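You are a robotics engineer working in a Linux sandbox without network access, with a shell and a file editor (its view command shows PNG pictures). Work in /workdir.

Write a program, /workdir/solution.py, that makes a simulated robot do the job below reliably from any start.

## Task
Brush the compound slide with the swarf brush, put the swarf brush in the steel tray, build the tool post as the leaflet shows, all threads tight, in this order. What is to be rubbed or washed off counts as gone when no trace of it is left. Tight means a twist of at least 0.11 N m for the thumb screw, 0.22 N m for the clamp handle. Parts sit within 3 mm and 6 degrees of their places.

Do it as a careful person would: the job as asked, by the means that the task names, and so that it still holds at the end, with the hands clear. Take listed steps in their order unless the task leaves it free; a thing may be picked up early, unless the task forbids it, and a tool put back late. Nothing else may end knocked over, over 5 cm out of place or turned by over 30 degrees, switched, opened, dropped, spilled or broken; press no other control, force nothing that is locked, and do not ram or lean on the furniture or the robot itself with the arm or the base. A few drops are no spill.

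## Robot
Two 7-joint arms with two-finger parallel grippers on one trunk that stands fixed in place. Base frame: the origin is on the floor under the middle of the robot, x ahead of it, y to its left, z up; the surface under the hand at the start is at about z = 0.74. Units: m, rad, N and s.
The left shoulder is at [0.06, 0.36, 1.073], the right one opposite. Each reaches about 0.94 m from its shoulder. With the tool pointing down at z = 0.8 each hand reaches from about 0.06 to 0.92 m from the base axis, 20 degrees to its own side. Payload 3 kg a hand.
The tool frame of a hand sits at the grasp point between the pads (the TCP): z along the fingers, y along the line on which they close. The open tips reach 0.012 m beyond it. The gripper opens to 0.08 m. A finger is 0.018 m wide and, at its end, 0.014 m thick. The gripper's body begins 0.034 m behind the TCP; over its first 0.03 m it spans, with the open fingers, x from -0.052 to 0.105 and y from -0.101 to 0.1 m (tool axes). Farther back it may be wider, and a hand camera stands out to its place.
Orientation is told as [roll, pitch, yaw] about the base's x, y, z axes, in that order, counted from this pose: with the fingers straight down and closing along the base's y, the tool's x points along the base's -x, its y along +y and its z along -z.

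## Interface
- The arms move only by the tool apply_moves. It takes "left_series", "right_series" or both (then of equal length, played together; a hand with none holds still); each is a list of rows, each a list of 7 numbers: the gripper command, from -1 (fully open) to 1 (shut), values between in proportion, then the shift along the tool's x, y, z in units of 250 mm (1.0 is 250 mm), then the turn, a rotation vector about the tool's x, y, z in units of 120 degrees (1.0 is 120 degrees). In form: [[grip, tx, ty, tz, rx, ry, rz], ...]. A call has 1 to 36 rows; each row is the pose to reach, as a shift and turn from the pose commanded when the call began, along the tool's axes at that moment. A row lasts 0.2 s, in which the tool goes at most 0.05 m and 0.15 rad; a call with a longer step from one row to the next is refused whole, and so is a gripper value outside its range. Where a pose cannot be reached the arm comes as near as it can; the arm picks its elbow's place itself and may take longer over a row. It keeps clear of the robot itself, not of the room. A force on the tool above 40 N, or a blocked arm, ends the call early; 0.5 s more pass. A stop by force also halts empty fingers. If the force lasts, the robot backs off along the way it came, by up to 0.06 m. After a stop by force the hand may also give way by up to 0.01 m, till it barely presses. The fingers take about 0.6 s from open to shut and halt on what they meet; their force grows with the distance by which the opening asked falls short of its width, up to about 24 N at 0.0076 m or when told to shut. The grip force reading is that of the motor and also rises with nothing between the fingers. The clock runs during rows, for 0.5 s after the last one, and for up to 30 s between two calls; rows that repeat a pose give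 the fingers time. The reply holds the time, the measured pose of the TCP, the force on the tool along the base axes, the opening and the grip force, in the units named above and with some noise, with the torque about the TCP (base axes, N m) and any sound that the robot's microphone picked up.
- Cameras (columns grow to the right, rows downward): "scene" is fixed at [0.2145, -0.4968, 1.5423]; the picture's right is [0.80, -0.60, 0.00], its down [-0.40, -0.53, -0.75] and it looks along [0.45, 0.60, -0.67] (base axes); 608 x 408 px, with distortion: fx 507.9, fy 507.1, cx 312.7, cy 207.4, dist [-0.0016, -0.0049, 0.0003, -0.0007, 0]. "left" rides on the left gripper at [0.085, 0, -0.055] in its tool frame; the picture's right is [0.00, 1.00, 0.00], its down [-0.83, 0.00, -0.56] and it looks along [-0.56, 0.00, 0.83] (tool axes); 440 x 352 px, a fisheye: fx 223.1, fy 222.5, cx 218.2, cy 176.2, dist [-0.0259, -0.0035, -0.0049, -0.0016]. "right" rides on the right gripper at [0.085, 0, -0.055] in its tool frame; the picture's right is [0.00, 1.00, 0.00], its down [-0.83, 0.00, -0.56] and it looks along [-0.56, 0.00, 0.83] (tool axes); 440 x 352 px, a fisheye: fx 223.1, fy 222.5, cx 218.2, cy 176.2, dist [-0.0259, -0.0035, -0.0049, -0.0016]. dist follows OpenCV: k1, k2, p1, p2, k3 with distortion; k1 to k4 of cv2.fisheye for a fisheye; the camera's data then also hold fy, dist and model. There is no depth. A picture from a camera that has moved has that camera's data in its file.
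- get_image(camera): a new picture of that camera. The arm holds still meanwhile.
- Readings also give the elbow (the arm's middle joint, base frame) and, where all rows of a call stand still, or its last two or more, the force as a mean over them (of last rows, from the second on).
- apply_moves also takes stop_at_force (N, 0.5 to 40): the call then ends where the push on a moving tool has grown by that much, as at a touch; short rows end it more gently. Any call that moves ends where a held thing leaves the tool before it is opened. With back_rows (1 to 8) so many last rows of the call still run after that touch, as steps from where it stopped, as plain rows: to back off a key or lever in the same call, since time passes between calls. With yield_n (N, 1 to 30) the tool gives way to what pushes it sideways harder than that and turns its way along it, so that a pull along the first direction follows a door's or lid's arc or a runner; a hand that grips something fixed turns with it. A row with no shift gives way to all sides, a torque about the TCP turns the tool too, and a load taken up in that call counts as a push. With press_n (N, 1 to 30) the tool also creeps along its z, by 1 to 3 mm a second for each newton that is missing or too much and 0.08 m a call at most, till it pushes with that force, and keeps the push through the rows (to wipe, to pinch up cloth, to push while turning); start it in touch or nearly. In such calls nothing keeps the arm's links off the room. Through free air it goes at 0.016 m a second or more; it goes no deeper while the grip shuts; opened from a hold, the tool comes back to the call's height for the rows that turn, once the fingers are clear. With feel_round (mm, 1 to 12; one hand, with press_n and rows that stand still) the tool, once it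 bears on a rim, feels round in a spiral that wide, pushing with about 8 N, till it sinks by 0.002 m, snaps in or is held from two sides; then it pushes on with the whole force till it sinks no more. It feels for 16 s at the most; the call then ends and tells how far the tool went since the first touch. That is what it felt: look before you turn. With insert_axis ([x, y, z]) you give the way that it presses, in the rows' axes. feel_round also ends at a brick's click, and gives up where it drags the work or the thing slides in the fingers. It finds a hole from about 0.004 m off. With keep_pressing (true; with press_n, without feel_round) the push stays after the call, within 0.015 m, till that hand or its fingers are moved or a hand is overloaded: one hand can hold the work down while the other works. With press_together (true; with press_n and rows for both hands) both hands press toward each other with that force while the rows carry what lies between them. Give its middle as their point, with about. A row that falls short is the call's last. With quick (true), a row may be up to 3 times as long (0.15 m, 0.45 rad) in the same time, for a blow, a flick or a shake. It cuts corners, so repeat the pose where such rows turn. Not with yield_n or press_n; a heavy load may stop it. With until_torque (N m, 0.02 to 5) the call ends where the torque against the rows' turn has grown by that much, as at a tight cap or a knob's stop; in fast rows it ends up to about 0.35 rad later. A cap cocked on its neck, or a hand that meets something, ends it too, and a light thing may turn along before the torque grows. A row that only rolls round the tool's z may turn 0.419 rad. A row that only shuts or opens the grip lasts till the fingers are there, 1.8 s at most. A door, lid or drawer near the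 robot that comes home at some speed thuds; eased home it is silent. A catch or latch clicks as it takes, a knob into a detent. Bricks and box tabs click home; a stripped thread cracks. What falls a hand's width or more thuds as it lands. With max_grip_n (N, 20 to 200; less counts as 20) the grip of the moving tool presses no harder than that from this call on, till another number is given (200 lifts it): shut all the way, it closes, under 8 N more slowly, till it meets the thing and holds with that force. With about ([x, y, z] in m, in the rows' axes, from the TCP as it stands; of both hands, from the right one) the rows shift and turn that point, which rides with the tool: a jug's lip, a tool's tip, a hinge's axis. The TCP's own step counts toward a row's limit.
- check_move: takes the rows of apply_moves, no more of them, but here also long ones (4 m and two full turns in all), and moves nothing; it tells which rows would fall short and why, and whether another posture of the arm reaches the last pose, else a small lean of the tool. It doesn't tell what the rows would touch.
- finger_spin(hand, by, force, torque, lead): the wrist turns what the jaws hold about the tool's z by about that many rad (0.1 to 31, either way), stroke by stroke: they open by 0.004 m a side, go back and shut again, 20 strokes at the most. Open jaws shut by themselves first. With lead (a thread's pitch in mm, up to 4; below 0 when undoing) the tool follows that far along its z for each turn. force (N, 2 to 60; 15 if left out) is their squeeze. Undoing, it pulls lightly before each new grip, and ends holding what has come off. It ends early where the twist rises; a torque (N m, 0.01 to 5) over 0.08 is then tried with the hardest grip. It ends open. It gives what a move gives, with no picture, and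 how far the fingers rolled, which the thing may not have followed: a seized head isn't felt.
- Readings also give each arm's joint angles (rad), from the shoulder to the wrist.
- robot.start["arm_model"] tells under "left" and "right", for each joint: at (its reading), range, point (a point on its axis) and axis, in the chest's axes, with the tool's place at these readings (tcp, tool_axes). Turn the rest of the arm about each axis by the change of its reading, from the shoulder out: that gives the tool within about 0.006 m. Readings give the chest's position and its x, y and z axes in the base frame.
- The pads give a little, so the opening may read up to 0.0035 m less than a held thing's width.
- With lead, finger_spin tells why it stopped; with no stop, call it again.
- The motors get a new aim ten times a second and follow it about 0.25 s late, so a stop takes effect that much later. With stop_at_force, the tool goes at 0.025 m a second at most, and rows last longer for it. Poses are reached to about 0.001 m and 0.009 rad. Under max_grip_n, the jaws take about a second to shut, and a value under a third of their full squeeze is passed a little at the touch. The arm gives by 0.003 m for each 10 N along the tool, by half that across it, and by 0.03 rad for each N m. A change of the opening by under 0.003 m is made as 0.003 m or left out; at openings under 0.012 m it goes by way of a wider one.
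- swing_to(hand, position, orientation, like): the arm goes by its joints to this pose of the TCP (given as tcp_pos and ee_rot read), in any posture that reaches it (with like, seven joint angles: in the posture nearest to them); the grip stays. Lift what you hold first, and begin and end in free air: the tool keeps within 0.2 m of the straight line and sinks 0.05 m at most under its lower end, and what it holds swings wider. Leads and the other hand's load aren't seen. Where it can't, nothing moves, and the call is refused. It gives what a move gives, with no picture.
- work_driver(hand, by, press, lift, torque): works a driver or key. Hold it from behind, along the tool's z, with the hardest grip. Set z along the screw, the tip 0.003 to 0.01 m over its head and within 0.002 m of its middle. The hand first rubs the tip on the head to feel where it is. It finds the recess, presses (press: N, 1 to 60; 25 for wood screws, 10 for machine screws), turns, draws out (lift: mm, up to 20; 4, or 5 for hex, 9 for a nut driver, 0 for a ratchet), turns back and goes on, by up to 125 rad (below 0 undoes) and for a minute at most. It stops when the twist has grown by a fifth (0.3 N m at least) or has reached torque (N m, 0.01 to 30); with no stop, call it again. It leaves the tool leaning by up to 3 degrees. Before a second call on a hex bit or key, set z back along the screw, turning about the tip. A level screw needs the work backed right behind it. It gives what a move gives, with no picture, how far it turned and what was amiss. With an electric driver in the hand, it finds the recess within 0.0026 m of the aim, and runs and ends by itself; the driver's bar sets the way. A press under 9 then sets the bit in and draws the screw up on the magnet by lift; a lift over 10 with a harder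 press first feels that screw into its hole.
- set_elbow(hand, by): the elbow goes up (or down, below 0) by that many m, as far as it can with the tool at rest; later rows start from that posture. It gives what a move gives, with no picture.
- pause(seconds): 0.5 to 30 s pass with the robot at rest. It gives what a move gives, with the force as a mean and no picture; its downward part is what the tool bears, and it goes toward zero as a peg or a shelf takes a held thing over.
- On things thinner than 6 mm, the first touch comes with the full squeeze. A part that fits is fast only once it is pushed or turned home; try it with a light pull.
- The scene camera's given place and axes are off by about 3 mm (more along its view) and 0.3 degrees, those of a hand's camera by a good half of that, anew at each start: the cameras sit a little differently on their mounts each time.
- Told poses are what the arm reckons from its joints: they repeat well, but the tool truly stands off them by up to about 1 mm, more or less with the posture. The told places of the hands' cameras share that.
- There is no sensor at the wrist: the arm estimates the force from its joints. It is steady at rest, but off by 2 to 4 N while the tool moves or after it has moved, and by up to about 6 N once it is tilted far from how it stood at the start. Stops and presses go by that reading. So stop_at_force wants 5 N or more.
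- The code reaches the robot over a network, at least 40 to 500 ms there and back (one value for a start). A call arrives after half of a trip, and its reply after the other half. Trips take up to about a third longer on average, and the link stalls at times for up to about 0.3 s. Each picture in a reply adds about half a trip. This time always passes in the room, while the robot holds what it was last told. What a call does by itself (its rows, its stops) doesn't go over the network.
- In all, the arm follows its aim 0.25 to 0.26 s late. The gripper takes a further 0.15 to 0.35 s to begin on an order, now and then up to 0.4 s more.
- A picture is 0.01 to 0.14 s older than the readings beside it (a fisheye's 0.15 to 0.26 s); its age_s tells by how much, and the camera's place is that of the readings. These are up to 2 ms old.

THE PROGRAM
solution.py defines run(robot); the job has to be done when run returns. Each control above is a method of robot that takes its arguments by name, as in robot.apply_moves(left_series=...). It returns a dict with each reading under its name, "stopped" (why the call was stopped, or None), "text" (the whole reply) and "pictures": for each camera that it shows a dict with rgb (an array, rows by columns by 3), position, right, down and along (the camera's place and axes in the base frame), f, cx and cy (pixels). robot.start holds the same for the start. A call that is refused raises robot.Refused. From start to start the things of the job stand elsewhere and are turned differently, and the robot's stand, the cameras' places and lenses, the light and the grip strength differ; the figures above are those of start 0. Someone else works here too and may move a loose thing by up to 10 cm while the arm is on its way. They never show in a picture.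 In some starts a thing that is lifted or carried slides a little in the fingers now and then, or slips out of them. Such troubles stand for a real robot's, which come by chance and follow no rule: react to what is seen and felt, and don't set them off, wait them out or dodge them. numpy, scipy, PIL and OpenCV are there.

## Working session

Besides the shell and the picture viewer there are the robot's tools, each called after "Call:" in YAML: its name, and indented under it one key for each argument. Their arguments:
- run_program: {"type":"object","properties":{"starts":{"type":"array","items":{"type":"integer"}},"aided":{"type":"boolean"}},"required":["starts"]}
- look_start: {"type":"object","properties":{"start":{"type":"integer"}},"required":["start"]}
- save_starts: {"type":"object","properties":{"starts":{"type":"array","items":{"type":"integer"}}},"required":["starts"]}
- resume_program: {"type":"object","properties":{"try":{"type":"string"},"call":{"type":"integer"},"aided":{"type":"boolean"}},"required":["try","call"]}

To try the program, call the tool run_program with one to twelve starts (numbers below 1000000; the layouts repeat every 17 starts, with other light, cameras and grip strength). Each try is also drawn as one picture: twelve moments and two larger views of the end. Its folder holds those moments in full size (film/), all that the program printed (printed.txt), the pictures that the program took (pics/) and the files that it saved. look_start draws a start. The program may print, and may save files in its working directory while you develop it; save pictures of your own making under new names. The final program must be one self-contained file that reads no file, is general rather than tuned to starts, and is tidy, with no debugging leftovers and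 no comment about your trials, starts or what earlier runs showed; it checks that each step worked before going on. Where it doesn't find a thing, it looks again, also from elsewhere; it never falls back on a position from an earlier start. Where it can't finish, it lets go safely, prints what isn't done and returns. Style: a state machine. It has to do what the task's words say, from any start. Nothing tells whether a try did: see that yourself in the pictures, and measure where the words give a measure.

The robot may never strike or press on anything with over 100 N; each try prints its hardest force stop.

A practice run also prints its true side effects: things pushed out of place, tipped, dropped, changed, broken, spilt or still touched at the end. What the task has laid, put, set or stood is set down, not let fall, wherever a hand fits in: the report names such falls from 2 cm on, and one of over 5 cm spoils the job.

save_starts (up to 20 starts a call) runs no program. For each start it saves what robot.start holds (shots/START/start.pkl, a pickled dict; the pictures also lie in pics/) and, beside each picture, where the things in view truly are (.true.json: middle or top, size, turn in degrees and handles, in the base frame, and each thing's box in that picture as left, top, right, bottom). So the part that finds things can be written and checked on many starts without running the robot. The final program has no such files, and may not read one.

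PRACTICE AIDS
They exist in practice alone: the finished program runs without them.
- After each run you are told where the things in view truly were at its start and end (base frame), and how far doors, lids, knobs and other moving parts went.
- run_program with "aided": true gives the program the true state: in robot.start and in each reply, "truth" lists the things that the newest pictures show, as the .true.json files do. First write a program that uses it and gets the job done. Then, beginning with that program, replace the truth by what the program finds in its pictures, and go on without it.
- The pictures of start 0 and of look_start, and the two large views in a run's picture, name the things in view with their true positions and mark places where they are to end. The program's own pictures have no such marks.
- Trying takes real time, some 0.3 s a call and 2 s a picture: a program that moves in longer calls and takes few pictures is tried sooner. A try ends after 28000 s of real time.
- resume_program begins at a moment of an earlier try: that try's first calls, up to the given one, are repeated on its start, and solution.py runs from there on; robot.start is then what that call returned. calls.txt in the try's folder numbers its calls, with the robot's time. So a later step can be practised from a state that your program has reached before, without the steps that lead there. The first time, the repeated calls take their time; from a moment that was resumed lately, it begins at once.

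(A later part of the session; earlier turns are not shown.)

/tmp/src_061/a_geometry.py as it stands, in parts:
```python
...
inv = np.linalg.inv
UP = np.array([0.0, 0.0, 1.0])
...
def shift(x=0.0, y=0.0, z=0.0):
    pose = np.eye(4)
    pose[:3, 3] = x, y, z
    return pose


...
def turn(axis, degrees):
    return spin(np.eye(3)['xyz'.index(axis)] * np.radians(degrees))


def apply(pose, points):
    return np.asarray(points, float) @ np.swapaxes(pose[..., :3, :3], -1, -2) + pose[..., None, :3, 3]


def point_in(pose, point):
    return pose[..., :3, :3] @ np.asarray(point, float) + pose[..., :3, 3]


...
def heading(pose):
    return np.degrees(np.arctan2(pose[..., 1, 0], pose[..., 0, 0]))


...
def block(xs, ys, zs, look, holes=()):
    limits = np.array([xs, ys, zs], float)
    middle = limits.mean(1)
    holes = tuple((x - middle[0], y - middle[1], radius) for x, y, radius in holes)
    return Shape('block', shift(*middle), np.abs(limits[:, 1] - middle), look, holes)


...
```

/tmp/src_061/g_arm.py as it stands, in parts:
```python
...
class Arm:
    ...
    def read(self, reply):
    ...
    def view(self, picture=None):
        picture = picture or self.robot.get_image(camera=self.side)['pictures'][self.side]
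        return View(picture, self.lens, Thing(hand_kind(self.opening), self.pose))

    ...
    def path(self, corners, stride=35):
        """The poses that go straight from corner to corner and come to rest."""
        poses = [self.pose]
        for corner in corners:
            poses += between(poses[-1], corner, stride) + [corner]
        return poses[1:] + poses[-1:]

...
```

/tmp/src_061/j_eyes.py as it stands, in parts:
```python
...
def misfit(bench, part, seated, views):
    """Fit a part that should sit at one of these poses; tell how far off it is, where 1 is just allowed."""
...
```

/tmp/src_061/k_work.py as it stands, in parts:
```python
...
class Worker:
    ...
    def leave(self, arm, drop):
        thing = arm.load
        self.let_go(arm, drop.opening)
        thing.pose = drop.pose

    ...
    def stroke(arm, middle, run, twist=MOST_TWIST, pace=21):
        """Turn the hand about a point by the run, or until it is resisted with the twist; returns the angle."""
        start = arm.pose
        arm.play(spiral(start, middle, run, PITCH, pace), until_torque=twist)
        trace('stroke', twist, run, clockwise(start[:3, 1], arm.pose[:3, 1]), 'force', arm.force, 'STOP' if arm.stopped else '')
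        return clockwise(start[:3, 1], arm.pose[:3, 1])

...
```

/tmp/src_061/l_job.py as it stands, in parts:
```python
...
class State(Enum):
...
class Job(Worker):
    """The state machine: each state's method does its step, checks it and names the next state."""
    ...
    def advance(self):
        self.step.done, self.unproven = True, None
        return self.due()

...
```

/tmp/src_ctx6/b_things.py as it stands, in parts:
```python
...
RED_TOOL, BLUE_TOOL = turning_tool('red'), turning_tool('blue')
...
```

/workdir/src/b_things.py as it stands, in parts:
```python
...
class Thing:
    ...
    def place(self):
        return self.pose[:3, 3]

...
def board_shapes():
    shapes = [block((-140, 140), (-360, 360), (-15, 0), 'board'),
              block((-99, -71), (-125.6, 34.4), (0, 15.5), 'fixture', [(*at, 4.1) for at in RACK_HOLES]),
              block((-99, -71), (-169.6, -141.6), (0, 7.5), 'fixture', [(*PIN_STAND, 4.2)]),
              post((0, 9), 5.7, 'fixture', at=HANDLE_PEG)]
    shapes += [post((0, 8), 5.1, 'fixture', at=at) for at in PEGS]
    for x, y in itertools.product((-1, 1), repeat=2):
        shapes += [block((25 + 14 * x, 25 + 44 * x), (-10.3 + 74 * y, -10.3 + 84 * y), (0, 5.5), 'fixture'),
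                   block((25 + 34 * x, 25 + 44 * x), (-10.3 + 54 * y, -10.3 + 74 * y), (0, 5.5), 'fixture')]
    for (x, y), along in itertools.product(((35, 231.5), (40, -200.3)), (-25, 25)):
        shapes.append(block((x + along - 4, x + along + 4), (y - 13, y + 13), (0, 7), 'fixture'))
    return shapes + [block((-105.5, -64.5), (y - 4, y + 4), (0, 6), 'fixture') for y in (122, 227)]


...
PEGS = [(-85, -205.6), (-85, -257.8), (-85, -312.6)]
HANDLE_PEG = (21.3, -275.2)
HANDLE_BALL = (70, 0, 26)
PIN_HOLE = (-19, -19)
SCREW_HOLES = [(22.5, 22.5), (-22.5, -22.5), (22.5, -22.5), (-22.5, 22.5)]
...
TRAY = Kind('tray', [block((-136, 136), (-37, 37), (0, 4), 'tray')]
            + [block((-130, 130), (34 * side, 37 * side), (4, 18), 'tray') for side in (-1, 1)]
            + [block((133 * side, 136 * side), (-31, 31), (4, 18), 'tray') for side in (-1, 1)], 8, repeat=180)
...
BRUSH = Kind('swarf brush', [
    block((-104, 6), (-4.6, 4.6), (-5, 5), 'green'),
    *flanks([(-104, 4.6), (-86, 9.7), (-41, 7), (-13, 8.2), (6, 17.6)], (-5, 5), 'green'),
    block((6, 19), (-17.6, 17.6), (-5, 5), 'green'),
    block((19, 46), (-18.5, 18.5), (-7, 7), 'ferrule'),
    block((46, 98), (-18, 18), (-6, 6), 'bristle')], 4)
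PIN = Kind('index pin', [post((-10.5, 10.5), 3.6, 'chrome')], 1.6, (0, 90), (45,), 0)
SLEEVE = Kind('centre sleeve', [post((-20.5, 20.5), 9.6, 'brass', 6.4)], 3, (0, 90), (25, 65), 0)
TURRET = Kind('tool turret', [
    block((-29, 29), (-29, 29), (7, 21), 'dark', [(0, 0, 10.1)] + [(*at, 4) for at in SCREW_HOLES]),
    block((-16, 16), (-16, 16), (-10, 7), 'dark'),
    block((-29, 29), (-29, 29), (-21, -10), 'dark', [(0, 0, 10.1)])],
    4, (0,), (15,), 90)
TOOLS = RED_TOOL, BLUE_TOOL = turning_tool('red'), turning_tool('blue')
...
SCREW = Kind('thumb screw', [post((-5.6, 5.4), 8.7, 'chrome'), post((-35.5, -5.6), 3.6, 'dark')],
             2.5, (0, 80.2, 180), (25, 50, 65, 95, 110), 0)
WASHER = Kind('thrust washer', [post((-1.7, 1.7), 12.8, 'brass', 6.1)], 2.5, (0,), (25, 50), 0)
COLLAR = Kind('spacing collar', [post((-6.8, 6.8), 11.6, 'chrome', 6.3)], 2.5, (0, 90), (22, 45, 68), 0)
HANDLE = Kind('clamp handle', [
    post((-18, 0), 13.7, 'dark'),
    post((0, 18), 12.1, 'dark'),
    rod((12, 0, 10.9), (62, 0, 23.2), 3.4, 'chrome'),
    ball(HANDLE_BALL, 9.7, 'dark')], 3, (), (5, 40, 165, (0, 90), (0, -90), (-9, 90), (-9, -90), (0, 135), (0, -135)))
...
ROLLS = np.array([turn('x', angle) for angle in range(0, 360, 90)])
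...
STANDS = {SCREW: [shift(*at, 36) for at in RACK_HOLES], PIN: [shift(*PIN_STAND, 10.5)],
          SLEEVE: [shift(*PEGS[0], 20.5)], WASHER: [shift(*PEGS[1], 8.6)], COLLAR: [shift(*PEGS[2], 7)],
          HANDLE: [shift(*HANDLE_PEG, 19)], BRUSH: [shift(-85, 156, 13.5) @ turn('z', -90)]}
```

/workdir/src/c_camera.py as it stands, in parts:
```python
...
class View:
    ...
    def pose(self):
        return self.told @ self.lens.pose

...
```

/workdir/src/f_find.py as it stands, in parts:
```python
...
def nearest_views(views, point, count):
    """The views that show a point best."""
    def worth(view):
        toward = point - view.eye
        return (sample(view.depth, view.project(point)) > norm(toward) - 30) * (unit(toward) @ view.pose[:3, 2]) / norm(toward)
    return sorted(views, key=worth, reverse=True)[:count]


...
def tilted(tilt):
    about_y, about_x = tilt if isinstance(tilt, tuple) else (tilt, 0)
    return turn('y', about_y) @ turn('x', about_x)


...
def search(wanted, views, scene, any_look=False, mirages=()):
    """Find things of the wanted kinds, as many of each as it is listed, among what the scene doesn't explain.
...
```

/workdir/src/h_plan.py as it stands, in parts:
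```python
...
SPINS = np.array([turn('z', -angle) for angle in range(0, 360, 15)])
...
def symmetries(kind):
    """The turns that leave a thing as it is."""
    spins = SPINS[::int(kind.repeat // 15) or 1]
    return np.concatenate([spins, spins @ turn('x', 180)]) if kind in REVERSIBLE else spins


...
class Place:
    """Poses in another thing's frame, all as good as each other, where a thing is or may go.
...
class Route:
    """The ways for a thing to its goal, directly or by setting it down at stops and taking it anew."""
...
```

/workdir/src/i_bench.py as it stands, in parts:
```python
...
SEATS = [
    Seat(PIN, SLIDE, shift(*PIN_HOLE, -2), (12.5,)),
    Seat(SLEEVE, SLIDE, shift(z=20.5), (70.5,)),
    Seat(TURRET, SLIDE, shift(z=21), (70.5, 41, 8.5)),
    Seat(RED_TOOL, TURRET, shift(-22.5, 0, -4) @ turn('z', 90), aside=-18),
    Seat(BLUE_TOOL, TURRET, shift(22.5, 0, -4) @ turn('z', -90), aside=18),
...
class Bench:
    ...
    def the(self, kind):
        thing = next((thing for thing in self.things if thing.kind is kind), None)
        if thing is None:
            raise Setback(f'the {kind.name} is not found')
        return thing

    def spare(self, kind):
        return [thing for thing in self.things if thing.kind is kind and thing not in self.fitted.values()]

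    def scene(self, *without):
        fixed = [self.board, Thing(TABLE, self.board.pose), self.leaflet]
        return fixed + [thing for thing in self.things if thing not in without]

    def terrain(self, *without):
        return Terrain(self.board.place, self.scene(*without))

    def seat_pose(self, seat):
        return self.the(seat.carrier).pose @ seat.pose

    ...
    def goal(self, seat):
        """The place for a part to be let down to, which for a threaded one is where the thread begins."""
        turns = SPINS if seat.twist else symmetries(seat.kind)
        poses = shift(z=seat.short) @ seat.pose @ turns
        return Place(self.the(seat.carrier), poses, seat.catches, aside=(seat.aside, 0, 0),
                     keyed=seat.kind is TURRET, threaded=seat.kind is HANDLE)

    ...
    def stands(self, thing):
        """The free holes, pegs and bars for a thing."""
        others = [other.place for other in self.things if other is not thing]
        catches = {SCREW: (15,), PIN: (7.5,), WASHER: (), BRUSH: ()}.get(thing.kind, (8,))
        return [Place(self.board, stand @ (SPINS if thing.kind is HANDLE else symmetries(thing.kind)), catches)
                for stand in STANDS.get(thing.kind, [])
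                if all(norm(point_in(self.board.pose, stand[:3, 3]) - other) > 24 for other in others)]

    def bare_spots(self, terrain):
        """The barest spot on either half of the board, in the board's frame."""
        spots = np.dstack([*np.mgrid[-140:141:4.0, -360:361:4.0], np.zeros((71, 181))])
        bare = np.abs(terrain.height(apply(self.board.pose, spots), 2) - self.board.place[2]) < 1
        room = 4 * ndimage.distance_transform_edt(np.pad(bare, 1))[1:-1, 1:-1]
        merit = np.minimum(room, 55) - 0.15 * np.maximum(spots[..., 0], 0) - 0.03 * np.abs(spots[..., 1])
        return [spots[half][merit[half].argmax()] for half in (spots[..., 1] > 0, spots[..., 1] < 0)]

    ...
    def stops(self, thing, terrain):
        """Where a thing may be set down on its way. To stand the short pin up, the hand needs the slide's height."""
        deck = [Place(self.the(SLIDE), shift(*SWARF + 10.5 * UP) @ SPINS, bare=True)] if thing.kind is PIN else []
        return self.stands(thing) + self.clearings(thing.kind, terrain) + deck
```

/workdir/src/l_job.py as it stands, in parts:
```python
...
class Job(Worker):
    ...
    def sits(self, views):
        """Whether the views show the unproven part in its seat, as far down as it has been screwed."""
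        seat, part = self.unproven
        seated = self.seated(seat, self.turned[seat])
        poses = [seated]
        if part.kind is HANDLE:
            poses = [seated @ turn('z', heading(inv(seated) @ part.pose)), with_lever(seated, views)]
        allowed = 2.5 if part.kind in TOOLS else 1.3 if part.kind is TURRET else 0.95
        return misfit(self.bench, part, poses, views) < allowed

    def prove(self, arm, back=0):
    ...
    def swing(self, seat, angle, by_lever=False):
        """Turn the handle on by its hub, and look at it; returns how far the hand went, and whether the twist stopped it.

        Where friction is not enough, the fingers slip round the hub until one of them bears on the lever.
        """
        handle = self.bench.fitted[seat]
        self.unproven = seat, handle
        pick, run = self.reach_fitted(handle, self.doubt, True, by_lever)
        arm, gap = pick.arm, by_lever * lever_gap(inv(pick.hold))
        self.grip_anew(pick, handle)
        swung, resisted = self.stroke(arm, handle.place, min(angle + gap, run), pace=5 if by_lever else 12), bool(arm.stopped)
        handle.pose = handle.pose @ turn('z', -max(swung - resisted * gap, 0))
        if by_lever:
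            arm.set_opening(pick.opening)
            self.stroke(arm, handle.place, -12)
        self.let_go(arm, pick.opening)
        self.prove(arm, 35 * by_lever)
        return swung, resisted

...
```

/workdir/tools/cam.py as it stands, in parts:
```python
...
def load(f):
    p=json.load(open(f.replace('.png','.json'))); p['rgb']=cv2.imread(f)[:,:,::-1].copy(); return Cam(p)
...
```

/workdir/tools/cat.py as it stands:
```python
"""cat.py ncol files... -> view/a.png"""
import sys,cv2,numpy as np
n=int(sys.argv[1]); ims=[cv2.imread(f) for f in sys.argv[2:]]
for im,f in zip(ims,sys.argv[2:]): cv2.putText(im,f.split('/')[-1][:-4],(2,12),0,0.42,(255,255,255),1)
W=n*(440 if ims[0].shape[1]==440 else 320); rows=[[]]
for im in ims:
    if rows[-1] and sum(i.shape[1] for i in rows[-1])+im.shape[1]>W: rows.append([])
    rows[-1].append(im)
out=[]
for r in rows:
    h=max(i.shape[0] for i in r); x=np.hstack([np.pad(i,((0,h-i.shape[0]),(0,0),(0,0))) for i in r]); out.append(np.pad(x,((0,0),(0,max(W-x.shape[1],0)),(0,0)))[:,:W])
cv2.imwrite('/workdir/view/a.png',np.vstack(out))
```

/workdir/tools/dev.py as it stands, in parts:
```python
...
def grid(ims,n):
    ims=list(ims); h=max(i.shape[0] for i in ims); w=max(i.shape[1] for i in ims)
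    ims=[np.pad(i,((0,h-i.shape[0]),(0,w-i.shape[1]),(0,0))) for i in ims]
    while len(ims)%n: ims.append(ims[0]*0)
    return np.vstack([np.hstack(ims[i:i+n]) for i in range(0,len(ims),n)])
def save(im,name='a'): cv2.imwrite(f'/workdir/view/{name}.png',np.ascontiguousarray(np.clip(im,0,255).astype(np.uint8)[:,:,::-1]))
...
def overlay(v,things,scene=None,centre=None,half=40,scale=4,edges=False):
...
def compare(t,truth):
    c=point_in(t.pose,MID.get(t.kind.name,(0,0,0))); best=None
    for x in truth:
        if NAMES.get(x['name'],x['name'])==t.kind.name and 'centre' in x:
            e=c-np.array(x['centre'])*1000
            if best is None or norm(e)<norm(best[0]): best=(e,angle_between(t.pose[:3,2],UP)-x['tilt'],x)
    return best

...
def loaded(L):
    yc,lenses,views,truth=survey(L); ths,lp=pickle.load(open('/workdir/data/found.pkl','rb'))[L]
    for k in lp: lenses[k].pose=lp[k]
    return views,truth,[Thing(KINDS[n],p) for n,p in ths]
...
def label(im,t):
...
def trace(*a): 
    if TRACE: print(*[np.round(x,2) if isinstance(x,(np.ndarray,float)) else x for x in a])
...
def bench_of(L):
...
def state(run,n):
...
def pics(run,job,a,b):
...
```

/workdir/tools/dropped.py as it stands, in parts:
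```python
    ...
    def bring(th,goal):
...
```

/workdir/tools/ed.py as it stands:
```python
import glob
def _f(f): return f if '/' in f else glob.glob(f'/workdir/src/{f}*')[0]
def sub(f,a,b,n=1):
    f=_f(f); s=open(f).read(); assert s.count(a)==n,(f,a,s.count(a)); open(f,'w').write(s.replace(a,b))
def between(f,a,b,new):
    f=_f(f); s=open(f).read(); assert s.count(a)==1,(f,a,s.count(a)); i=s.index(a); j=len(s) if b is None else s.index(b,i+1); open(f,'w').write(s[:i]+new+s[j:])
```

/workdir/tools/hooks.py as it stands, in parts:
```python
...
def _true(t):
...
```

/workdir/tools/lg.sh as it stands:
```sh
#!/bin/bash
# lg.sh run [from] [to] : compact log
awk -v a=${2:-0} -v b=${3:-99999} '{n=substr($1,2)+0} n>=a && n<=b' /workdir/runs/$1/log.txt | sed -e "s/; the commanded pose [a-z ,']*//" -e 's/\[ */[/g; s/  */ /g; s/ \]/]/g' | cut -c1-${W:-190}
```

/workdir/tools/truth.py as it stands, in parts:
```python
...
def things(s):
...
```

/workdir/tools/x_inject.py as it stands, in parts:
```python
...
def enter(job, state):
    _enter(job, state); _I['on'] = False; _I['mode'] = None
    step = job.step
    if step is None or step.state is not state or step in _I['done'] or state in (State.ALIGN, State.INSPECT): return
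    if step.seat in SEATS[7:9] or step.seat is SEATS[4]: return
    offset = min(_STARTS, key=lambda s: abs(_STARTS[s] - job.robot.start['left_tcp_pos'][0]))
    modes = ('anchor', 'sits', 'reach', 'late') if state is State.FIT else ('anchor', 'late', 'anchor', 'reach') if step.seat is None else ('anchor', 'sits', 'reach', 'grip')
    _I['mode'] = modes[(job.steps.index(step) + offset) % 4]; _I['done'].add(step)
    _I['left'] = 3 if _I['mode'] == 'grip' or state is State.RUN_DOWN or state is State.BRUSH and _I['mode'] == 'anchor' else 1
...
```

```bash
cd /workdir && export OMP_NUM_THREADS=1 OPENBLAS_NUM_THREADS=1 && python3 - <<'E'
exec(open('/workdir/tools/ed.py').read())
sub('b',"itertools.product(((35, 231.5), (40, -200.3)), (-25, 25))","itertools.product(TOOL_BARS, (-25, 25))")
sub('b',"HANDLE_PEG = (21.3, -275.2)\n","HANDLE_PEG = (21.3, -275.2)\nTOOL_BARS = [(40, -200.3), (35, 231.5)]\n")
sub('b',"""BRUSH: [shift(-85, 156, 13.5) @ turn('z', -90)]}""","""BRUSH: [shift(-85, 156, 13.5) @ turn('z', -90)],
          **{tool: [shift(*at, 13) for at in TOOL_BARS] for tool in TOOLS}}""")
sub('i',"""        catches = {SCREW: (15,), PIN: (7.5,), WASHER: (), BRUSH: ()}.get(thing.kind, (8,))
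        return [Place(self.board, stand @ (SPINS if thing.kind is HANDLE else symmetries(thing.kind)), catches)
                for stand in STANDS.get(thing.kind, [])
""","""        catches = {SCREW: (15,), PIN: (7.5,), SLEEVE: (8,), COLLAR: (8,), HANDLE: (8,)}.get(thing.kind, ())
        turns = SPINS if thing.kind is HANDLE else SPINS[::12] if thing.kind in TOOLS else symmetries(thing.kind)
        return [Place(self.board, stand @ turns, catches) for stand in STANDS.get(thing.kind, [])
""")
sub('b',"""    block((46, 98), (-18, 18), (-6, 6), 'bristle')], 4)""","""    block((46, 98), (-18, 18), (-6, 6), 'bristle')], 4, (0,), (9, -9, 18, -18))""")
E
sed -i 's/for rest in (th.kind.rests or LYING)+.*/for rest in ((0,90),) if th.kind in TOOLS else (th.kind.rests or LYING):/' tools/dropped.py; time timeout 200 python3 tools/dropped.py 3,10 tool; ls runs/027_start1 | head -40 | tr '\n' ' '
```

```text
L10 54s too(0, 90):FAILno place too(0, 90):FAILno place
L3 57s too(0, 90):FAILno place too(0, 90):FAILno place
calls.txt film.png log.txt printed.txt solution.py state0000.pkl state0031.pkl state0053.pkl state0126.pkl state0134.pkl state0164.pkl state0204.pkl state0206.pkl state0236.pkl state0238.pkl state0269.pkl state0271.pkl state0302.pkl state0304.pkl state0335.pkl state0337.pkl sw.png v0040_confirm_screw_0.png v0048_hold_screw_1.png v0051_hold_screw_2.png v0060_confirm_brush_3.png v0068_confirm_slide_5.png v0068_hold_brush_4.png v0070_confirm_slide_7.png v0070_hold_brush_6.png v0077_confirm_slide_9.png v0077_hold_brush_8.png v0084_confirm_slide_11.png v0084_hold_brush_10.png v0091_confirm_slide_13.png v0091_hold_brush_12.png v0098_confirm_slide_15.png v0098_hold_brush_14.png v0105_confirm_slide_17.png v0105_hold_brush_16.png 
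real	0m57.356s
user	1m46.606s
sys	0m3.924s
```

```bash
cd /workdir && export OMP_NUM_THREADS=1 OPENBLAS_NUM_THREADS=1 && cat > /tmp/t6.py <<'E'
exec(open('/workdir/tools/dev.py').read())
nod=lambda *s: np.zeros(s)
L=10; b,arms=bench_of(L)
br=b.the(BRUSH); br.pose=b.the(TRAY).pose@shift(z=11)
for seat in SEATS[:3]:
    th=b.spare(seat.kind)[0]; b.fitted[seat]=th; th.pose=b.seat_pose(seat)
th=b.the(RED_TOOL); spot=b.bare_spots(b.terrain(th))[L%2]; pose=turn('z',40)@tilted((0,90))
th.pose=b.board.pose@shift(*spot+6*UP)@pose; print(th.place)
T=b.terrain(th); t0=time.time(); R=Route(th.kind,b.goal(SEATS[3]),b.stops(th,T),T,arms,nod)
print(len(R.grasps.poses),time.time()-t0); ahead,on=R.onward; print(time.time()-t0)
for s in R.stops: print(s.poses[0][:3,3],s.poses[0][2,:3],len(s.poses),on[s].round())
E
python3 /tmp/t6.py
```

```text
[792.15 243.57 760.9 ]
2688 1.3781137466430664
7.123093366622925
[  40.  -200.3   13. ] [0. 0. 1.] 2 [7. 4.]
[ 48. 128.   6.] [0. 0. 1.] 13 [5. 8. 8. 5. 5. 5. 5. 6. 5. 5. 5. 5. 5.]
[ 48. 128.  52.] [1. 0. 0.] 24 [ 7.  7.  7.  7.  7.  7.  7.  7.  7. 11. 11. 11. 11. 11. 11. 11. 11. 11.  8.  7.  7.  7.  7.  7.]
[ -40. -196.   52.] [1. 0. 0.] 24 [ 7.  7.  7.  7.  7.  7.  7.  7.  7. 11. 11. 11. 11.  8.  7.  7.  7.  7.  7.  7.  7.  7.  7.  7.]
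```

```bash
cd /workdir && export OMP_NUM_THREADS=1 OPENBLAS_NUM_THREADS=1 && python3 - <<'E'
exec(open('/workdir/tools/ed.py').read())
sub('i',"""        turns = SPINS if thing.kind is HANDLE else SPINS[::12] if thing.kind in TOOLS else symmetries(thing.kind)
""","""        turns = SPINS if thing.kind is HANDLE else symmetries(thing.kind)
        if thing.kind in TOOLS:
            turns = np.concatenate(SPINS[::12, None] @ ROLLS)
""")
E
(time timeout 200 python3 tools/dropped.py 10 tool) > /tmp/o1.txt 2>&1 &
cat > /tmp/t7.py <<'E'
exec(open('/workdir/tools/dev.py').read())
TRACE=False
for L in (0,3,6,11):
    views,truth,sc=loaded(L); t0=time.time()
    for t in search([BRUSH],views,sc[:3]): print(L,f'{time.time()-t0:.1f}s',compare(t,truth)[0].round(1),compare(next(o for o in sc if o.kind is BRUSH),truth)[0].round(1),(t.pose[2,:2]*57.3).round(1))
print(os.path.exists('runs/027_start1/views.pkl'))
E
python3 /tmp/t7.py; wait; cat /tmp/o1.txt; cat tools/x_shake.py; cat tools/build.py
```

```text
0 1.9s [-0.5  1.8  0.6] [-0.5  1.9  0.5] [0.3 1.5]
3 1.7s [-0.3  0.8  0.4] [-0.1  0.8  0.2] [0.6 2.4]
6 1.6s [-0.4  0.8 -0.1] [-0.3  1.8  0.2] [0.7 1.3]
11 1.7s [-0.9  1.2  0.9] [-0.9  1.7  0.8] [0.7 1.2]
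True
L10 40s too(0, 90):l5/5>F>l45/45>F>r45/45 too(0, 90):l0/0>F>l30/60>F>l60/30>F>l0/0

real	0m40.242s
user	0m38.087s
sys	0m1.944s
_all = all_steps
def all_steps():
    steps = _all()[2:]
    return steps[:[s.seat for s in steps].index(SEATS[7])] 
def tell(job, tag):
    T = {x['name']: x for x in _D['truth']}
    try:
        t = T['tool turret']; out = []
        for k in ('red turning tool', 'blue turning tool'):
            d = (np.array(T[k]['centre']) - t['centre']) * 1000; out += [k[:3], d.round(), (T[k]['yaw'] - t['yaw'] + 45) % 90 - 45]
        sc = [(round(x['centre'][0] * 1000), round(x['centre'][2] * 1000), x['yaw']) for x in _D['truth'] if x['name'] == 'thumb screw' and x['centre'][2] > 0.81]
        trace('XX', tag, *out, 'turret', (t['yaw'] + 45) % 90 - 45, sorted(sc))
    except KeyError as e: trace('XX', tag, 'unseen', e)
_screw_in = Job.screw_in; _once = set()
def screw_in(self):
    seat = self.step.seat
    if seat in _once: return _screw_in(self)
    _once.add(seat); screw = self.bench.fitted[seat]
    screw.pose = shift(z=self.bench.seat_pose(seat)[2, 3] + 2 - screw.place[2]) @ screw.pose
    pick, run = self.reach_screw(screw, self.doubt); arm = pick.arm; tell(self, 'begin'); n = 0
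    while (way := min(360 * (3.6 - self.turned[seat]), run)) > 10 and n < 60:
        self.grip_anew(pick, screw); n += 1
        self.turned[seat] += self.stroke(arm, screw.place, way, seat.twist if self.turned[seat] > 1.8 else MOST_TWIST) / 360
        if n % 4 == 0: arm.view(); tell(self, f'free {self.turned[seat] * 360:.0f}')
    arm.view(); tell(self, f'free {self.turned[seat] * 360:.0f}')
    if seat is SEATS[6]:
        for twist in (seat.twist,) * 4 + (MOST_TWIST,) * 3:
            self.grip_anew(pick, screw)
            self.turned[seat] += self.stroke(arm, screw.place, run, twist) / 360
            arm.set_opening(pick.opening); arm.view(); tell(self, f'last {twist} {self.turned[seat] * 360:.0f}')
        self.turned[seat] = 4
    self.let_go(arm, pick.opening); screw.pose = self.seated(seat, self.turned[seat])
    if seat is SEATS[6]:
        self.turned[SEATS[5]] = 3.76
        blue = self.bench.fitted[SEATS[4]]
        if self.measure(SEATS[4]) < 2:
            pick, _ = self.reach_fitted(blue, self.doubt); arm = pick.arm; self.grip_anew(pick, blue)
            out = shift(*self.bench.the(TURRET).pose[:3, 0] * 30 + 2 * UP) @ arm.pose
            arm.move(out, stride=4); far = shift(*self.bench.the(TURRET).pose[:3, 0] * 32) @ out; arm.move(far, stride=8)
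            arm.feel(shift(z=-25) @ far, 3); self.let_go(arm, 30); trace('XX pulled out')
    return self.advance()
Job.screw_in = screw_in
"""build.py [final | <run folder> <call>]"""
import sys,glob,re
src=''.join(open(f).read() for f in sorted(glob.glob('/workdir/src/[a-y]_*.py')))
if sys.argv[1:2]==['final']:
    src=re.sub(r'(?m)^ *(trace|seen|offered|enter|swarfed)\(.*\n','',src)
else:
    res=f"'/workdir/runs/{sys.argv[1]}/state{int(sys.argv[2]):04d}.pkl'" if len(sys.argv)>2 and sys.argv[1]!='-' else 'None'
    src+=open('/workdir/tools/hooks.py').read()+f'RESUME={res}\n'+(open(sys.argv[3]).read() if len(sys.argv)>3 else '')
compile(src,'solution.py','exec'); open('/workdir/solution.py','w').write(src); print(len(src.split('\n')),'lines')
```

```bash
cd /workdir && export OMP_NUM_THREADS=1 OPENBLAS_NUM_THREADS=1 && python3 - <<'E'
exec(open('/workdir/tools/ed.py').read())
sub('l',"self.stroke(arm, handle.place, -12)","self.stroke(arm, handle.place, -12, pace=5)")
import pickle
print(pickle.load(open('shots/78/start.pkl','rb'))['left_tcp_pos'])
E
cat > tools/x_roll.py <<'E'
_all = all_steps
_brush = Job.brush
def all_steps():
    steps = _all()
    return steps[:[s.seat for s in steps].index(SEATS[4])]
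def brush(self):
    if abs(self.robot.start['left_tcp_pos'][0] - _X78) < 1e-4: return _brush(self)
    del self.steps[1:]
    while _TODO:
        i, roll = _TODO[0]
        tool = self.bench.the(TOOLS[i])
        goal = Place(self.bench.board, STANDS[TOOLS[i]][i] @ SPINS[::12] @ ROLLS[roll])
        trace('XX goal', i, roll)
        self.leave(*self.bring(tool, goal, self.doubt))
        _TODO.pop(0); self.out[0].view(); trace('XX there', _true(tool))
        if roll:
            self.bench.things.remove(tool); return State.SURVEY
    return self.advance()
_TODO = [(0, 1), (0, 0), (1, 2), (1, 0)]
Job.brush = brush
E
python3 - <<'E'
import pickle
open('/workdir/tools/x_roll.py','a').write(f"_X78 = {pickle.load(open('/workdir/shots/78/start.pkl','rb'))['left_tcp_pos'][0]}\n")
E
python3 tools/build.py - 0 tools/x_roll.py
```

```text
[0.4218, 0.3075, 1.1899]
2793 lines
```

Call:
run_program:
  starts: [78,44,37]
  aided: true

```text
start 78: the program ran to its end; ended at 586 s after 225 calls; force stops 0; side effects: none; picture: runs/063_start78/film.png
truly, at the start (base frame, m): swarf brush middle [0.66, 0.301, 0.768], turned -90.0 degrees; compound slide middle [0.77, 0.074, 0.803], turned -90.0 degrees; post tray top [0.745, 0.437, 0.759], turned -90.0 degrees; index pin middle [0.62, 0.201, 0.765], turned -140.0 degrees; centre sleeve middle [0.792, -0.241, 0.776], turned 86.0 degrees; tool turret middle [0.845, 0.282, 0.776], turned 5.0 degrees; blue turning tool middle [0.783, 0.347, 0.768], turned -90.0 degrees; red turning tool middle [0.782, -0.085, 0.768], turned 90.0 degrees; thrust washer middle [0.66, -0.143, 0.764], turned -90.0 degrees; spacing collar middle [0.62, -0.037, 0.762], turned 103.0 degrees; thumb screw middle [0.836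, 0.004, 0.762], turned -8.0 degrees; thumb screw middle [0.749, -0.053, 0.762], turned 149.0 degrees; thumb screw middle [0.727, 0.275, 0.762], turned 95.0 degrees; thumb screw middle [0.717, -0.143, 0.762], turned 131.0 degrees; clamp handle middle [0.8, -0.16, 0.781], turned 0.0 degrees
truly, at the end (base frame, m): swarf brush middle [0.717, 0.437, 0.766], turned 0.0 degrees; compound slide middle [0.77, 0.074, 0.803], turned -90.0 degrees; post tray top [0.745, 0.437, 0.759], turned -90.0 degrees; tool turret middle [0.77, 0.135, 0.802], turned 0.0 degrees; blue turning tool middle [0.783, 0.347, 0.768], turned -90.0 degrees; red turning tool middle [0.768, 0.113, 0.798], turned 90.0 degrees; thrust washer middle [0.66, -0.143, 0.764], turned -90.0 degrees; spacing collar middle [0.62, -0.037, 0.762], turned 103.0 degrees; thumb screw middle [0.836, 0.005, 0.762], turned 41.0 degrees; thumb screw middle [0.749, -0.054, 0.762], turned -163.0 degrees; thumb screw middle [0.733, 0.276, 0.762], turned 21.0 degrees; thumb screw middle [0.711, -0.147, 0.762], turned -155.0 degrees; clamp handle middle [0.801, -0.16, 0.78], turned 0.0 degrees; steel tray middle [0.745, 0.437, 0.764], turned -90.0 degrees
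truly, parts that move: green brush bristles turns from 0 (shut) to 50 (open) degrees: 0.6 at the start, -19.2 to 0.6 on the way, 0.5 at the end
fit: the left arm was held up: stopped in row 6 (left hand): the held thing left the tool; the commanded pose is now the measured one
The job is done.

start 44: the program ran to its end; ended at 705 s after 297 calls; force stops 0; side effects: none; picture: runs/063_start44/film.png
truly, at the start (base frame, m): swarf brush middle [0.66, 0.3, 0.768], turned -90.0 degrees; compound slide middle [0.77, 0.074, 0.803], turned -90.0 degrees; post tray top [0.745, 0.437, 0.759], turned -90.0 degrees; index pin middle [0.62, 0.201, 0.765], turned -140.0 degrees; centre sleeve middle [0.792, -0.241, 0.776], turned 86.0 degrees; tool turret middle [0.845, 0.282, 0.776], turned 5.0 degrees; blue turning tool middle [0.783, 0.347, 0.768], turned -90.0 degrees; red turning tool middle [0.782, -0.085, 0.768], turned 90.0 degrees; thrust washer middle [0.66, -0.143, 0.764], turned -90.0 degrees; spacing collar middle [0.62, -0.037, 0.762], turned 103.0 degrees; thumb screw middle [0.836, 0.003, 0.762], turned -8.0 degrees; thumb screw middle [0.749, -0.053, 0.762], turned 149.0 degrees; thumb screw middle [0.727, 0.275, 0.762], turned 95.0 degrees; thumb screw middle [0.717, -0.143, 0.762], turned 131.0 degrees; clamp handle middle [0.8, -0.16, 0.781], turned 0.0 degrees
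truly, at the end (base frame, m): swarf brush middle [0.66, 0.3, 0.768], turned -90.0 degrees; compound slide middle [0.77, 0.074, 0.803], turned -90.0 degrees; post tray top [0.745, 0.437, 0.759], turned -90.0 degrees; index pin middle [0.62, 0.201, 0.765], turned -140.0 degrees; centre sleeve middle [0.792, -0.241, 0.776], turned 86.0 degrees; tool turret middle [0.845, 0.282, 0.776], turned 5.0 degrees; blue turning tool middle [0.777, 0.347, 0.768], turned 90.0 degrees; red turning tool middle [0.781, -0.084, 0.768], turned 90.0 degrees; thrust washer middle [0.66, -0.143, 0.764], turned -90.0 degrees; spacing collar middle [0.62, -0.037, 0.762], turned 103.0 degrees; thumb screw middle [0.836, 0.005, 0.762], turned 41.0 degrees; thumb screw middle [0.749, -0.054, 0.762], turned -163.0 degrees; thumb screw middle [0.733, 0.276, 0.762], turned 21.0 degrees; thumb screw middle [0.711, -0.147, 0.762], turned -155.0 degrees; clamp handle middle [0.8, -0.16, 0.78], turned 0.0 degrees; steel tray middle [0.745, 0.437, 0.764], turned -90.0 degrees
truly, parts that move: green brush bristles turns from 0 (shut) to 50 (open) degrees: 0.6 at the start, 0.6 to 0.6 on the way, 0.6 at the end
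The job is done.

start 37: the program ran to its end; ended at 874 s after 357 calls; force stops 0; side effects: none; picture: runs/063_start37/film.png
truly, at the start (base frame, m): swarf brush middle [0.66, 0.15, 0.768], turned -90.0 degrees; compound slide middle [0.77, -0.076, 0.803], turned -90.0 degrees; post tray top [0.745, 0.287, 0.759], turned -90.0 degrees; index pin middle [0.622, -0.191, 0.765], turned -44.0 degrees; centre sleeve middle [0.756, -0.368, 0.776], turned -51.0 degrees; tool turret middle [0.736, 0.08, 0.776], turned -175.0 degrees; blue turning tool middle [0.783, 0.197, 0.768], turned -90.0 degrees; red turning tool middle [0.782, -0.235, 0.768], turned 90.0 degrees; thrust washer middle [0.66, -0.293, 0.764], turned -90.0 degrees; spacing collar middle [0.856, -0.084, 0.762], turned -163.0 degrees; thumb screw middle [0.876, -0.22, 0.762], turned -24.0 degrees; thumb screw middle [0.864, -0.142, 0.762], turned -77.0 degrees; thumb screw middle [0.663, 0.011, 0.762], turned -49.0 degrees; thumb screw middle [0.624, -0.047, 0.762], turned -21.0 degrees; clamp handle middle [0.8, -0.31, 0.781], turned 0.0 degrees; steel tray middle [0.745, 0.287, 0.764], turned -90.0 degrees
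truly, at the end (base frame, m): swarf brush middle [0.66, 0.15, 0.768], turned -90.0 degrees; compound slide middle [0.77, -0.076, 0.803], turned -90.0 degrees; post tray top [0.745, 0.287, 0.759], turned -90.0 degrees; index pin middle [0.622, -0.191, 0.765], turned -44.0 degrees; centre sleeve middle [0.756, -0.368, 0.776], turned -51.0 degrees; tool turret middle [0.736, 0.08, 0.776], turned -175.0 degrees; blue turning tool middle [0.777, 0.197, 0.768], turned 90.0 degrees; red turning tool middle [0.781, -0.235, 0.768], turned 90.0 degrees; thrust washer middle [0.66, -0.293, 0.764], turned -90.0 degrees; spacing collar middle [0.856, -0.084, 0.762], turned -163.0 degrees; thumb screw middle [0.864, -0.142, 0.762], turned -77.0 degrees; thumb screw middle [0.663, 0.011, 0.762], turned -49.0 degrees; thumb screw middle [0.624, -0.047, 0.762], turned -21.0 degrees; clamp handle middle [0.8, -0.31, 0.78], turned 0.0 degrees
truly, parts that move: green brush bristles turns from 0 (shut) to 50 (open) degrees: 0.6 at the start, 0.6 to 0.6 on the way, 0.6 at the end
brush: the left arm was held up: stopped in row 19 (left hand): the held thing left the tool; the commanded pose is now the measured one
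The job is done.
```

```bash
cd /workdir; for s in 44 37; do grep -E "XX|roll|SETBACK|sank|SLID|\] drop|confirm (red|blue)" runs/063_start$s/log.txt | cut -c1-175 | awk '/ roll /{r=$0; next} {if(/confirm/) print substr(r,index(r,"roll")), $0; else print}' ; echo; done | cut -c1-190 | head -130
```

```text
[31 61s] XX goal 0 1
roll [35.06 -6.26  1.35 16.92] [38 102s] confirm red tool 0.79 0.81 [-0.22  0.05  0.41  0.14  0.09  0.11]
[44 113s] drop stop 7.76 [704.48 -80.66 807.02] tilt 44.97 run 0 lift 0
[46 120s] hold red tool points 56 kept 0.27 slid 0.52 [ 0.19  3.79 -2.79] SLID opening 11.7
[46 120s] drop stop 7.68 [704.48 -80.66 807.02] tilt 42.19 run 0 lift 0
[50 129s] drop stop 7.67 [704.48 -80.66 807.02] tilt 44.93 run 0 lift 0
[54 138s] sank stopped in row 15  [0.24 0.43 2.06] [ 2.3  0.8 -0.1] 11.7
roll [16.42 -3.06 -6.13 -9.5 ] [64 158s] confirm red tool 0.79 0.42 [ 2.76  2.41 -0.01 -0.01 -0.05  1.58]
[70 170s] drop goal 1.04 [784.44 -85.06 767.95] tilt 44.95 run 0 lift 0
[74 183s] sank stopped in row 17  [ 0.41 -0.13  0.34] [1.3 3.3 0.7] 11.5
[77 186s] XX there err [-0.6 -0.1 -0. ] tilt 90/90 yaw 180/-176.0 z 0.768 
roll [29.03 -5.8   1.53 12.07] [110 253s] confirm blue tool 0.84 0.74 [-0.41  0.23  0.35  0.54  0.04  0.2 ]
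[110 253s] XX goal 0 0
roll [ 14.58  -1.11  -6.27 -10.72] [124 299s] confirm red tool 0.86 0.81 [ 0.16  0.13  0.43 -0.71 -0.27 -0.15]
[130 311s] drop stop 7.71 [708.48 -84.67 807.01] tilt 44.96 run 0 lift 0
[134 324s] sank stopped in row 17  [0.2  0.05 0.23] [1.6 3.1 2.6] 11.5
roll [18.17 -5.11 -1.53 -2.76] [144 345s] confirm red tool 0.67 0.61 [ 2.34 -3.49  0.   -0.   -0.04 -0.17]
[150 357s] drop goal 1.1 [784.44 -85.06 767.95] tilt 44.95 run 0 lift 0
[154 370s] sank stopped in row 18  [-0.13  0.86  0.28] [1.  1.8 0.2] 11.7
[157 373s] XX there err [ 0.4 -1.1 -0. ] tilt 0/0 yaw 180/90.0 z 0.768 
[157 373s] XX goal 1 2
roll [11.36 -3.64 -1.1  -3.21] [167 402s] confirm blue tool 0.87 0.76 [-0.37  0.14 -0.27  0.25 -0.14 -0.08]
[173 414s] drop stop 14.98 [ 704.28 -208.66  761.  ] tilt 11.97 run 0 lift 0
[175 421s] hold blue tool points 55 kept 0.28 slid 0.56 [-0.53  0.03  3.32] SLID opening 11.5
[177 428s] sank stopped in row 19  [ 0.58  0.03 -0.04] [1.1 1.4 1.6] 11.5
roll [34.41 -7.78 -1.82  1.79] [189 463s] confirm blue tool 0.73 0.71 [ 0.03 -0.3   0.   -0.01 -0.04  0.12]
[195 475s] drop stop 9.15 [ 704.32 -208.66  807.  ] tilt 60.03 run 0 lift 0
[200 489s] sank stopped in row 16  [-0.02 -0.28  0.41] [-1.4 -0.3 -2.5] 11.5
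roll [ 5.02 -6.37 -7.06 -5.74] [210 510s] confirm blue tool 0.71 0.6 [ 0.04 -0.01  0.01 -0.01 -0.05  1.95]
[216 522s] drop goal 0.84 [779.99 346.75 768.02] tilt 29.95 run 0 lift 0
[220 536s] sank stopped in row 16  [-0.3  -0.1   0.47] [0.4 3.2 1.6] 11.8
[223 539s] XX there err [-0.  -0.2  0. ] tilt 180/180 yaw 180/-90.0 z 0.768 
roll [27.34 -6.81 -1.49  8.05] [253 597s] confirm red tool 0.77 0.75 [-0.24  0.73 -0.18 -0.21  0.23 -0.4 ]
[253 597s] XX goal 1 0
roll [ 12.77  -7.65 -10.15  -7.51] [262 629s] confirm blue tool 0.81 0.58 [-0.72  0.32 -0.51 -1.16 -0.41  0.05]
[268 641s] drop stop 9.08 [704.72 111.34 807.04] tilt 59.98 run 0 lift 0
[272 654s] sank stopped in row 18  [ 0.96 -0.24  0.53] [-0.2  3.3 -0.8] 11.8
roll [24.8  -5.84 -2.37  2.13] [281 670s] confirm blue tool 0.73 0.41 [ 1.51 -0.44 -0.03 -0.01 -0.04  0.81]
[287 682s] drop goal 1.32 [779.99 346.75 768.02] tilt 36.95 run 0 lift 0
[291 694s] sank stopped in row 17  [-0.09 -0.05 -0.46] [0.7 3.5 1.5] 11.8
[294 697s] XX there err [-0.  -0.2  0. ] tilt 0/0 yaw 180/90.0 z 0.768 

[31 64s] XX goal 0 1
roll [34.82 -6.22  0.95 16.83] [38 106s] confirm red tool 0.79 0.82 [-0.14 -0.07  0.04  0.54  0.34  0.11]
[44 119s] drop stop 8.06 [ 712.34 -262.76  806.85] tilt 53.08 run 0 lift 0
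[48 132s] sank stopped in row 17  [ 0.54 -0.07  0.81] [ 0.9  1.1 -0.4] 11.8
roll [11.02 -2.36 -4.48 -7.14] [57 148s] confirm red tool 0.74 0.46 [ 1.11  0.1   0.15 -0.05 -0.07  0.32]
[63 160s] drop goal 0.82 [ 784.28 -235.    767.79] tilt 36.93 run 0 lift 0
[67 174s] sank stopped in row 17  [-0.04  0.29 -0.52] [-2.6 -0.5  1.4] 11.2
[70 178s] XX there err [-11.7   0.   -0.2] tilt 90/90 yaw -180/-176.0 z 0.768 
roll [26.45 -5.73  1.75 11.72] [105 252s] confirm blue tool 0.78 0.73 [ 0.35  0.19  0.12 -1.46 -0.04  0.08]
[105 252s] XX goal 0 0
roll [ 17.16  -1.16  -6.23 -10.6 ] [115 293s] confirm red tool 0.82 0.84 [ 0.22 -0.18 -0.4  -1.28 -0.07 -0.05]
[121 305s] drop stop 8.08 [ 712.34 -262.76  806.85] tilt 52.96 run 0 lift 0
[125 319s] sank stopped in row 14  [0.26 0.03 0.61] [ 0.  -0.5  0.6] 11.5
roll [19.11 -3.46  0.93  1.48] [136 340s] confirm red tool 0.76 0.35 [-1.3   0.34  0.15 -0.05 -0.07 -0.21]
[142 353s] drop goal 0.8 [ 784.28 -235.    767.79] tilt 36.93 run 0 lift 0
[146 367s] sank stopped in row 18  [-0.18  0.05 -0.52] [-1.6  0.5  0.5] 11.8
[149 370s] XX there err [ 0.3  0.  -0.2] tilt 0/0 yaw -180/90.0 z 0.768 
[149 370s] XX goal 1 2
roll [14.87 -4.53 -1.2  -2.41] [158 399s] confirm blue tool 0.82 0.79 [-0.37  0.35 -0.32 -0.13 -0.28 -0.02]
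[164 411s] drop stop 15.29 [779.12 196.8  768.15] tilt 0.09 run 0 lift 0
[169 426s] sank stopped in row 16  [ 0.3   0.05 -0.27] [1.8 0.2 1.8] 11.8
roll [34.64 -6.24  0.82 14.68] [178 448s] confirm blue tool 0.83 0.79 [ 0.1   0.4  -0.23  0.8   0.29 -0.08]
[184 461s] drop stop 9.78 [716.18 157.24 807.2 ] tilt 52.95 run 0 lift 0
[188 474s] sank stopped in row 15  [-0.02  0.05  0.21] [ 3.   1.  -1.3] 11.8
roll [ 9.78 -7.01 -6.56 -5.74] [199 495s] confirm blue tool 0.46 0.67 [-0.08  0.77 -0.2  -0.05 -0.07 -0.43]
[205 507s] drop goal 2.17 [779.12 196.8  768.15] tilt 29.93 run 0 lift 0
[209 520s] sank stopped in row 17  [ 0.37  0.33 -0.73] [-0.6  0.8  3.7] 11.8
[212 524s] XX there err [ 0.1 -1.2  0.2] tilt 180/180 yaw -180/-90.0 z 0.768 
roll [25.1  -6.74 -1.47  8.2 ] [246 596s] confirm red tool 0.73 0.75 [-0.66  0.4   0.63  1.21  0.19 -0.22]
[246 596s] XX goal 1 0
roll [11.99 -7.66 -9.89 -7.09] [255 631s] confirm blue tool 0.77 0.58 [ 0.19 -0.08 -0.65 -2.46 -0.38 -0.04]
[261 644s] drop stop 10.12 [716.18 157.24 807.2 ] tilt 59.99 run 0 lift 0
[262 648s] SETBACK the left arm was held up: stopped in row 19 (left hand): the held thing left the tool; the commanded pose is now the measured one
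roll [28.42 -7.04 -2.3   6.87] [296 718s] confirm red tool 0.79 0.77 [ 0.29  0.06 -0.64 -1.39 -0.23  0.02]
roll [-0.19 -1.29 -1.5  -4.08] [296 718s] confirm blue tool 0.3 -0.3 [ 1.33  0.93  1.65 -1.36  3.49 -2.01]
[296 718s] XX goal 1 0
roll [-0.9  -4.64 -7.68 -4.66] [305 754s] confirm blue tool 0.83 0.83 [ 0.5  -0.18  0.    0.   -0.    0.18]
[311 767s] drop stop 15.15 [779.12 196.8  768.15] tilt 0.09 run 0 lift 0
[315 778s] sank stopped in row 18  [ 0.4  -0.18 -0.46] [ 2.8  1.4 -0.5] 11.5
roll [ -0.59  -6.06 -10.48  -6.05] [324 798s] confirm blue tool 0.83 0.83 [ 0.47  0.2  -0.27  0.77  0.15 -0.08]
[330 811s] drop stop 10.0 [716.18 157.24 807.2 ] tilt 52.95 run 0 lift 0
[334 824s] sank stopped in row 15  [ 0.37 -0.03  0.41] [ 5.3  0.3 -1.5] 11.8
roll [ 9.7  -5.76 -6.04 -6.86] [343 840s] confirm blue tool 0.44 0.56 [ 0.    0.55 -0.2  -0.05 -0.07 -1.81]
[349 853s] drop goal 2.17 [779.12 196.8  768.15] tilt 29.93 run 0 lift 0
[353 866s] sank stopped in row 18  [ 0.27 -0.17 -0.42] [ 1.5  1.  -0.3] 11.8
[356 869s] XX there err [-0.9 -0.2  0.2] tilt 0/0 yaw -180/90.0 z 0.768 
```

```bash
cd /workdir && W=170 tools/lg.sh 063_start37 57 70; grep -h "hold .* tool" runs/063_start*/log.txt runs/060_*/log.txt | cut -c1-120 | awk '{print $5,$7,$9,$11,$12,$13,$14,$15,$16}' | column -c 200 | head -50; ls runs/063_start37/v006* runs/063_start44/v0046* runs/063_start44/v0175*; python3 tools/cat.py 3 runs/063_start37/v0065_hold*.png runs/063_start44/v0046_hold*.png runs/063_start44/v0175_hold*
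```

```text
[57 148s] roll [11.02 -2.36 -4.48 -7.14]
[57 148s] confirm red tool 0.74 0.46 [1.11 0.1 0.15 -0.05 -0.07 0.32]
[57 148s] truth red tool err [0.5 0.3 0.] tilt 90/90 yaw -73/30.0 z 0.81 
[57 148s] pick red tool right cost 2.15 at pick 1.4 flaw 0.08 arrival 0.67 tilt 53.0 grasp [47.51 5.99 -0.] [-0.6 -0.8 0.] 12.0 25.1
[61 157s] reached [-0.1 0.34 0.16]
[62 158s] grip red tool 11.5 for 12.0 [-0.4 -0.1 -1.3]
[63 160s] drop goal 0.82 [784.28 -235. 767.79] tilt 36.93 run 0 lift 0
[65 167s] hold red tool points 59 kept 0.55 slid 0.55 [10.63 5.9 -1.32] opening 11.2
[65 167s] truth red tool err [-11.7 -0.1 -0.5] tilt 90/90 yaw 180/130.0 z 0.782 
[67 174s] sank stopped in row 17 [-0.04 0.29 -0.52] [-2.6 -0.5 1.4] 11.2
[70 178s] XX there err [-11.7 0. -0.2] tilt 90/90 yaw -180/-176.0 z 0.768 
[70 178s] ==== SURVEY real 204s
runs/063_start37/v0065_hold_tool_3.png
runs/063_start44/v0046_hold_tool_1.png
runs/063_start44/v0175_hold_tool_25.pngbash: column: command not found
```

View /workdir/view/a.png

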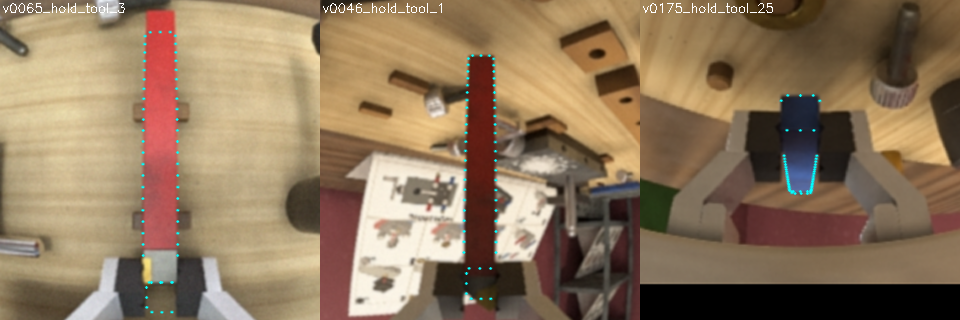

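```bash
cd /workdir && export OMP_NUM_THREADS=1 OPENBLAS_NUM_THREADS=1 && python3 - <<'E'
exec(open('/workdir/tools/ed.py').read())
sub('l','''        """Whether the views show the unproven part in its seat, as far down as it has been screwed."""''','''        """Whether the views show the unproven part in its seat, as far down as it has been screwed, or in its slot."""''')
sub('l',"""        allowed = 2.5 if part.kind in TOOLS else 1.3 if part.kind is TURRET else 0.95
        return misfit(self.bench, part, poses, views) < allowed
""","""        off = misfit(self.bench, part, poses, views)
        if part.kind in TOOLS:
            return off < 8 and np.abs(apply(inv(seated) @ part.pose, [(-20, 0, 0), (20, 0, 0)])[:, 1]).max() < 9
        return off < (1.3 if part.kind is TURRET else 0.95)
""")
E
cat > /tmp/t8.py <<'E'
exec(open('/workdir/tools/dev.py').read())
TRACE=False
class D(dict):
    def __missing__(s,k): return None
_SHARED=D(_SHARED)
run='027_start1'; job=state(run,206); vs=pics(run,job,206,236); b=job.bench; print([v.n for v in vs])
th=b.the(BRUSH); t0=time.time(); ims=[]
def offered(t,*a): print('  ',t.place.round(),t.pose[2,:3].round(2),np.round(a,2))
for t in search([BRUSH],vs,b.scene(th)):
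    print(time.time()-t0,point_in(t.pose,(-30,0,0)),t.pose[2,:3],heading(t.pose))
    ims.extend(label(overlay(v,[t],centre=t.place,half=110,scale=2),v.n) for v in nearest_views(vs,t.place,3))
save(grid(ims,3))
E
python3 /tmp/t8.py
```

```text
[209, 211, 213, 216, 218, 220, 225, 227, 229, 232, 234, 236]
   [687.  95. 781.] [0.12 0.05 0.99] [   0.59 3850.99    0.72]
2.188448190689087 [658.6  103.93 777.91] [0.12 0.05 0.99] -16.52969445598544
```

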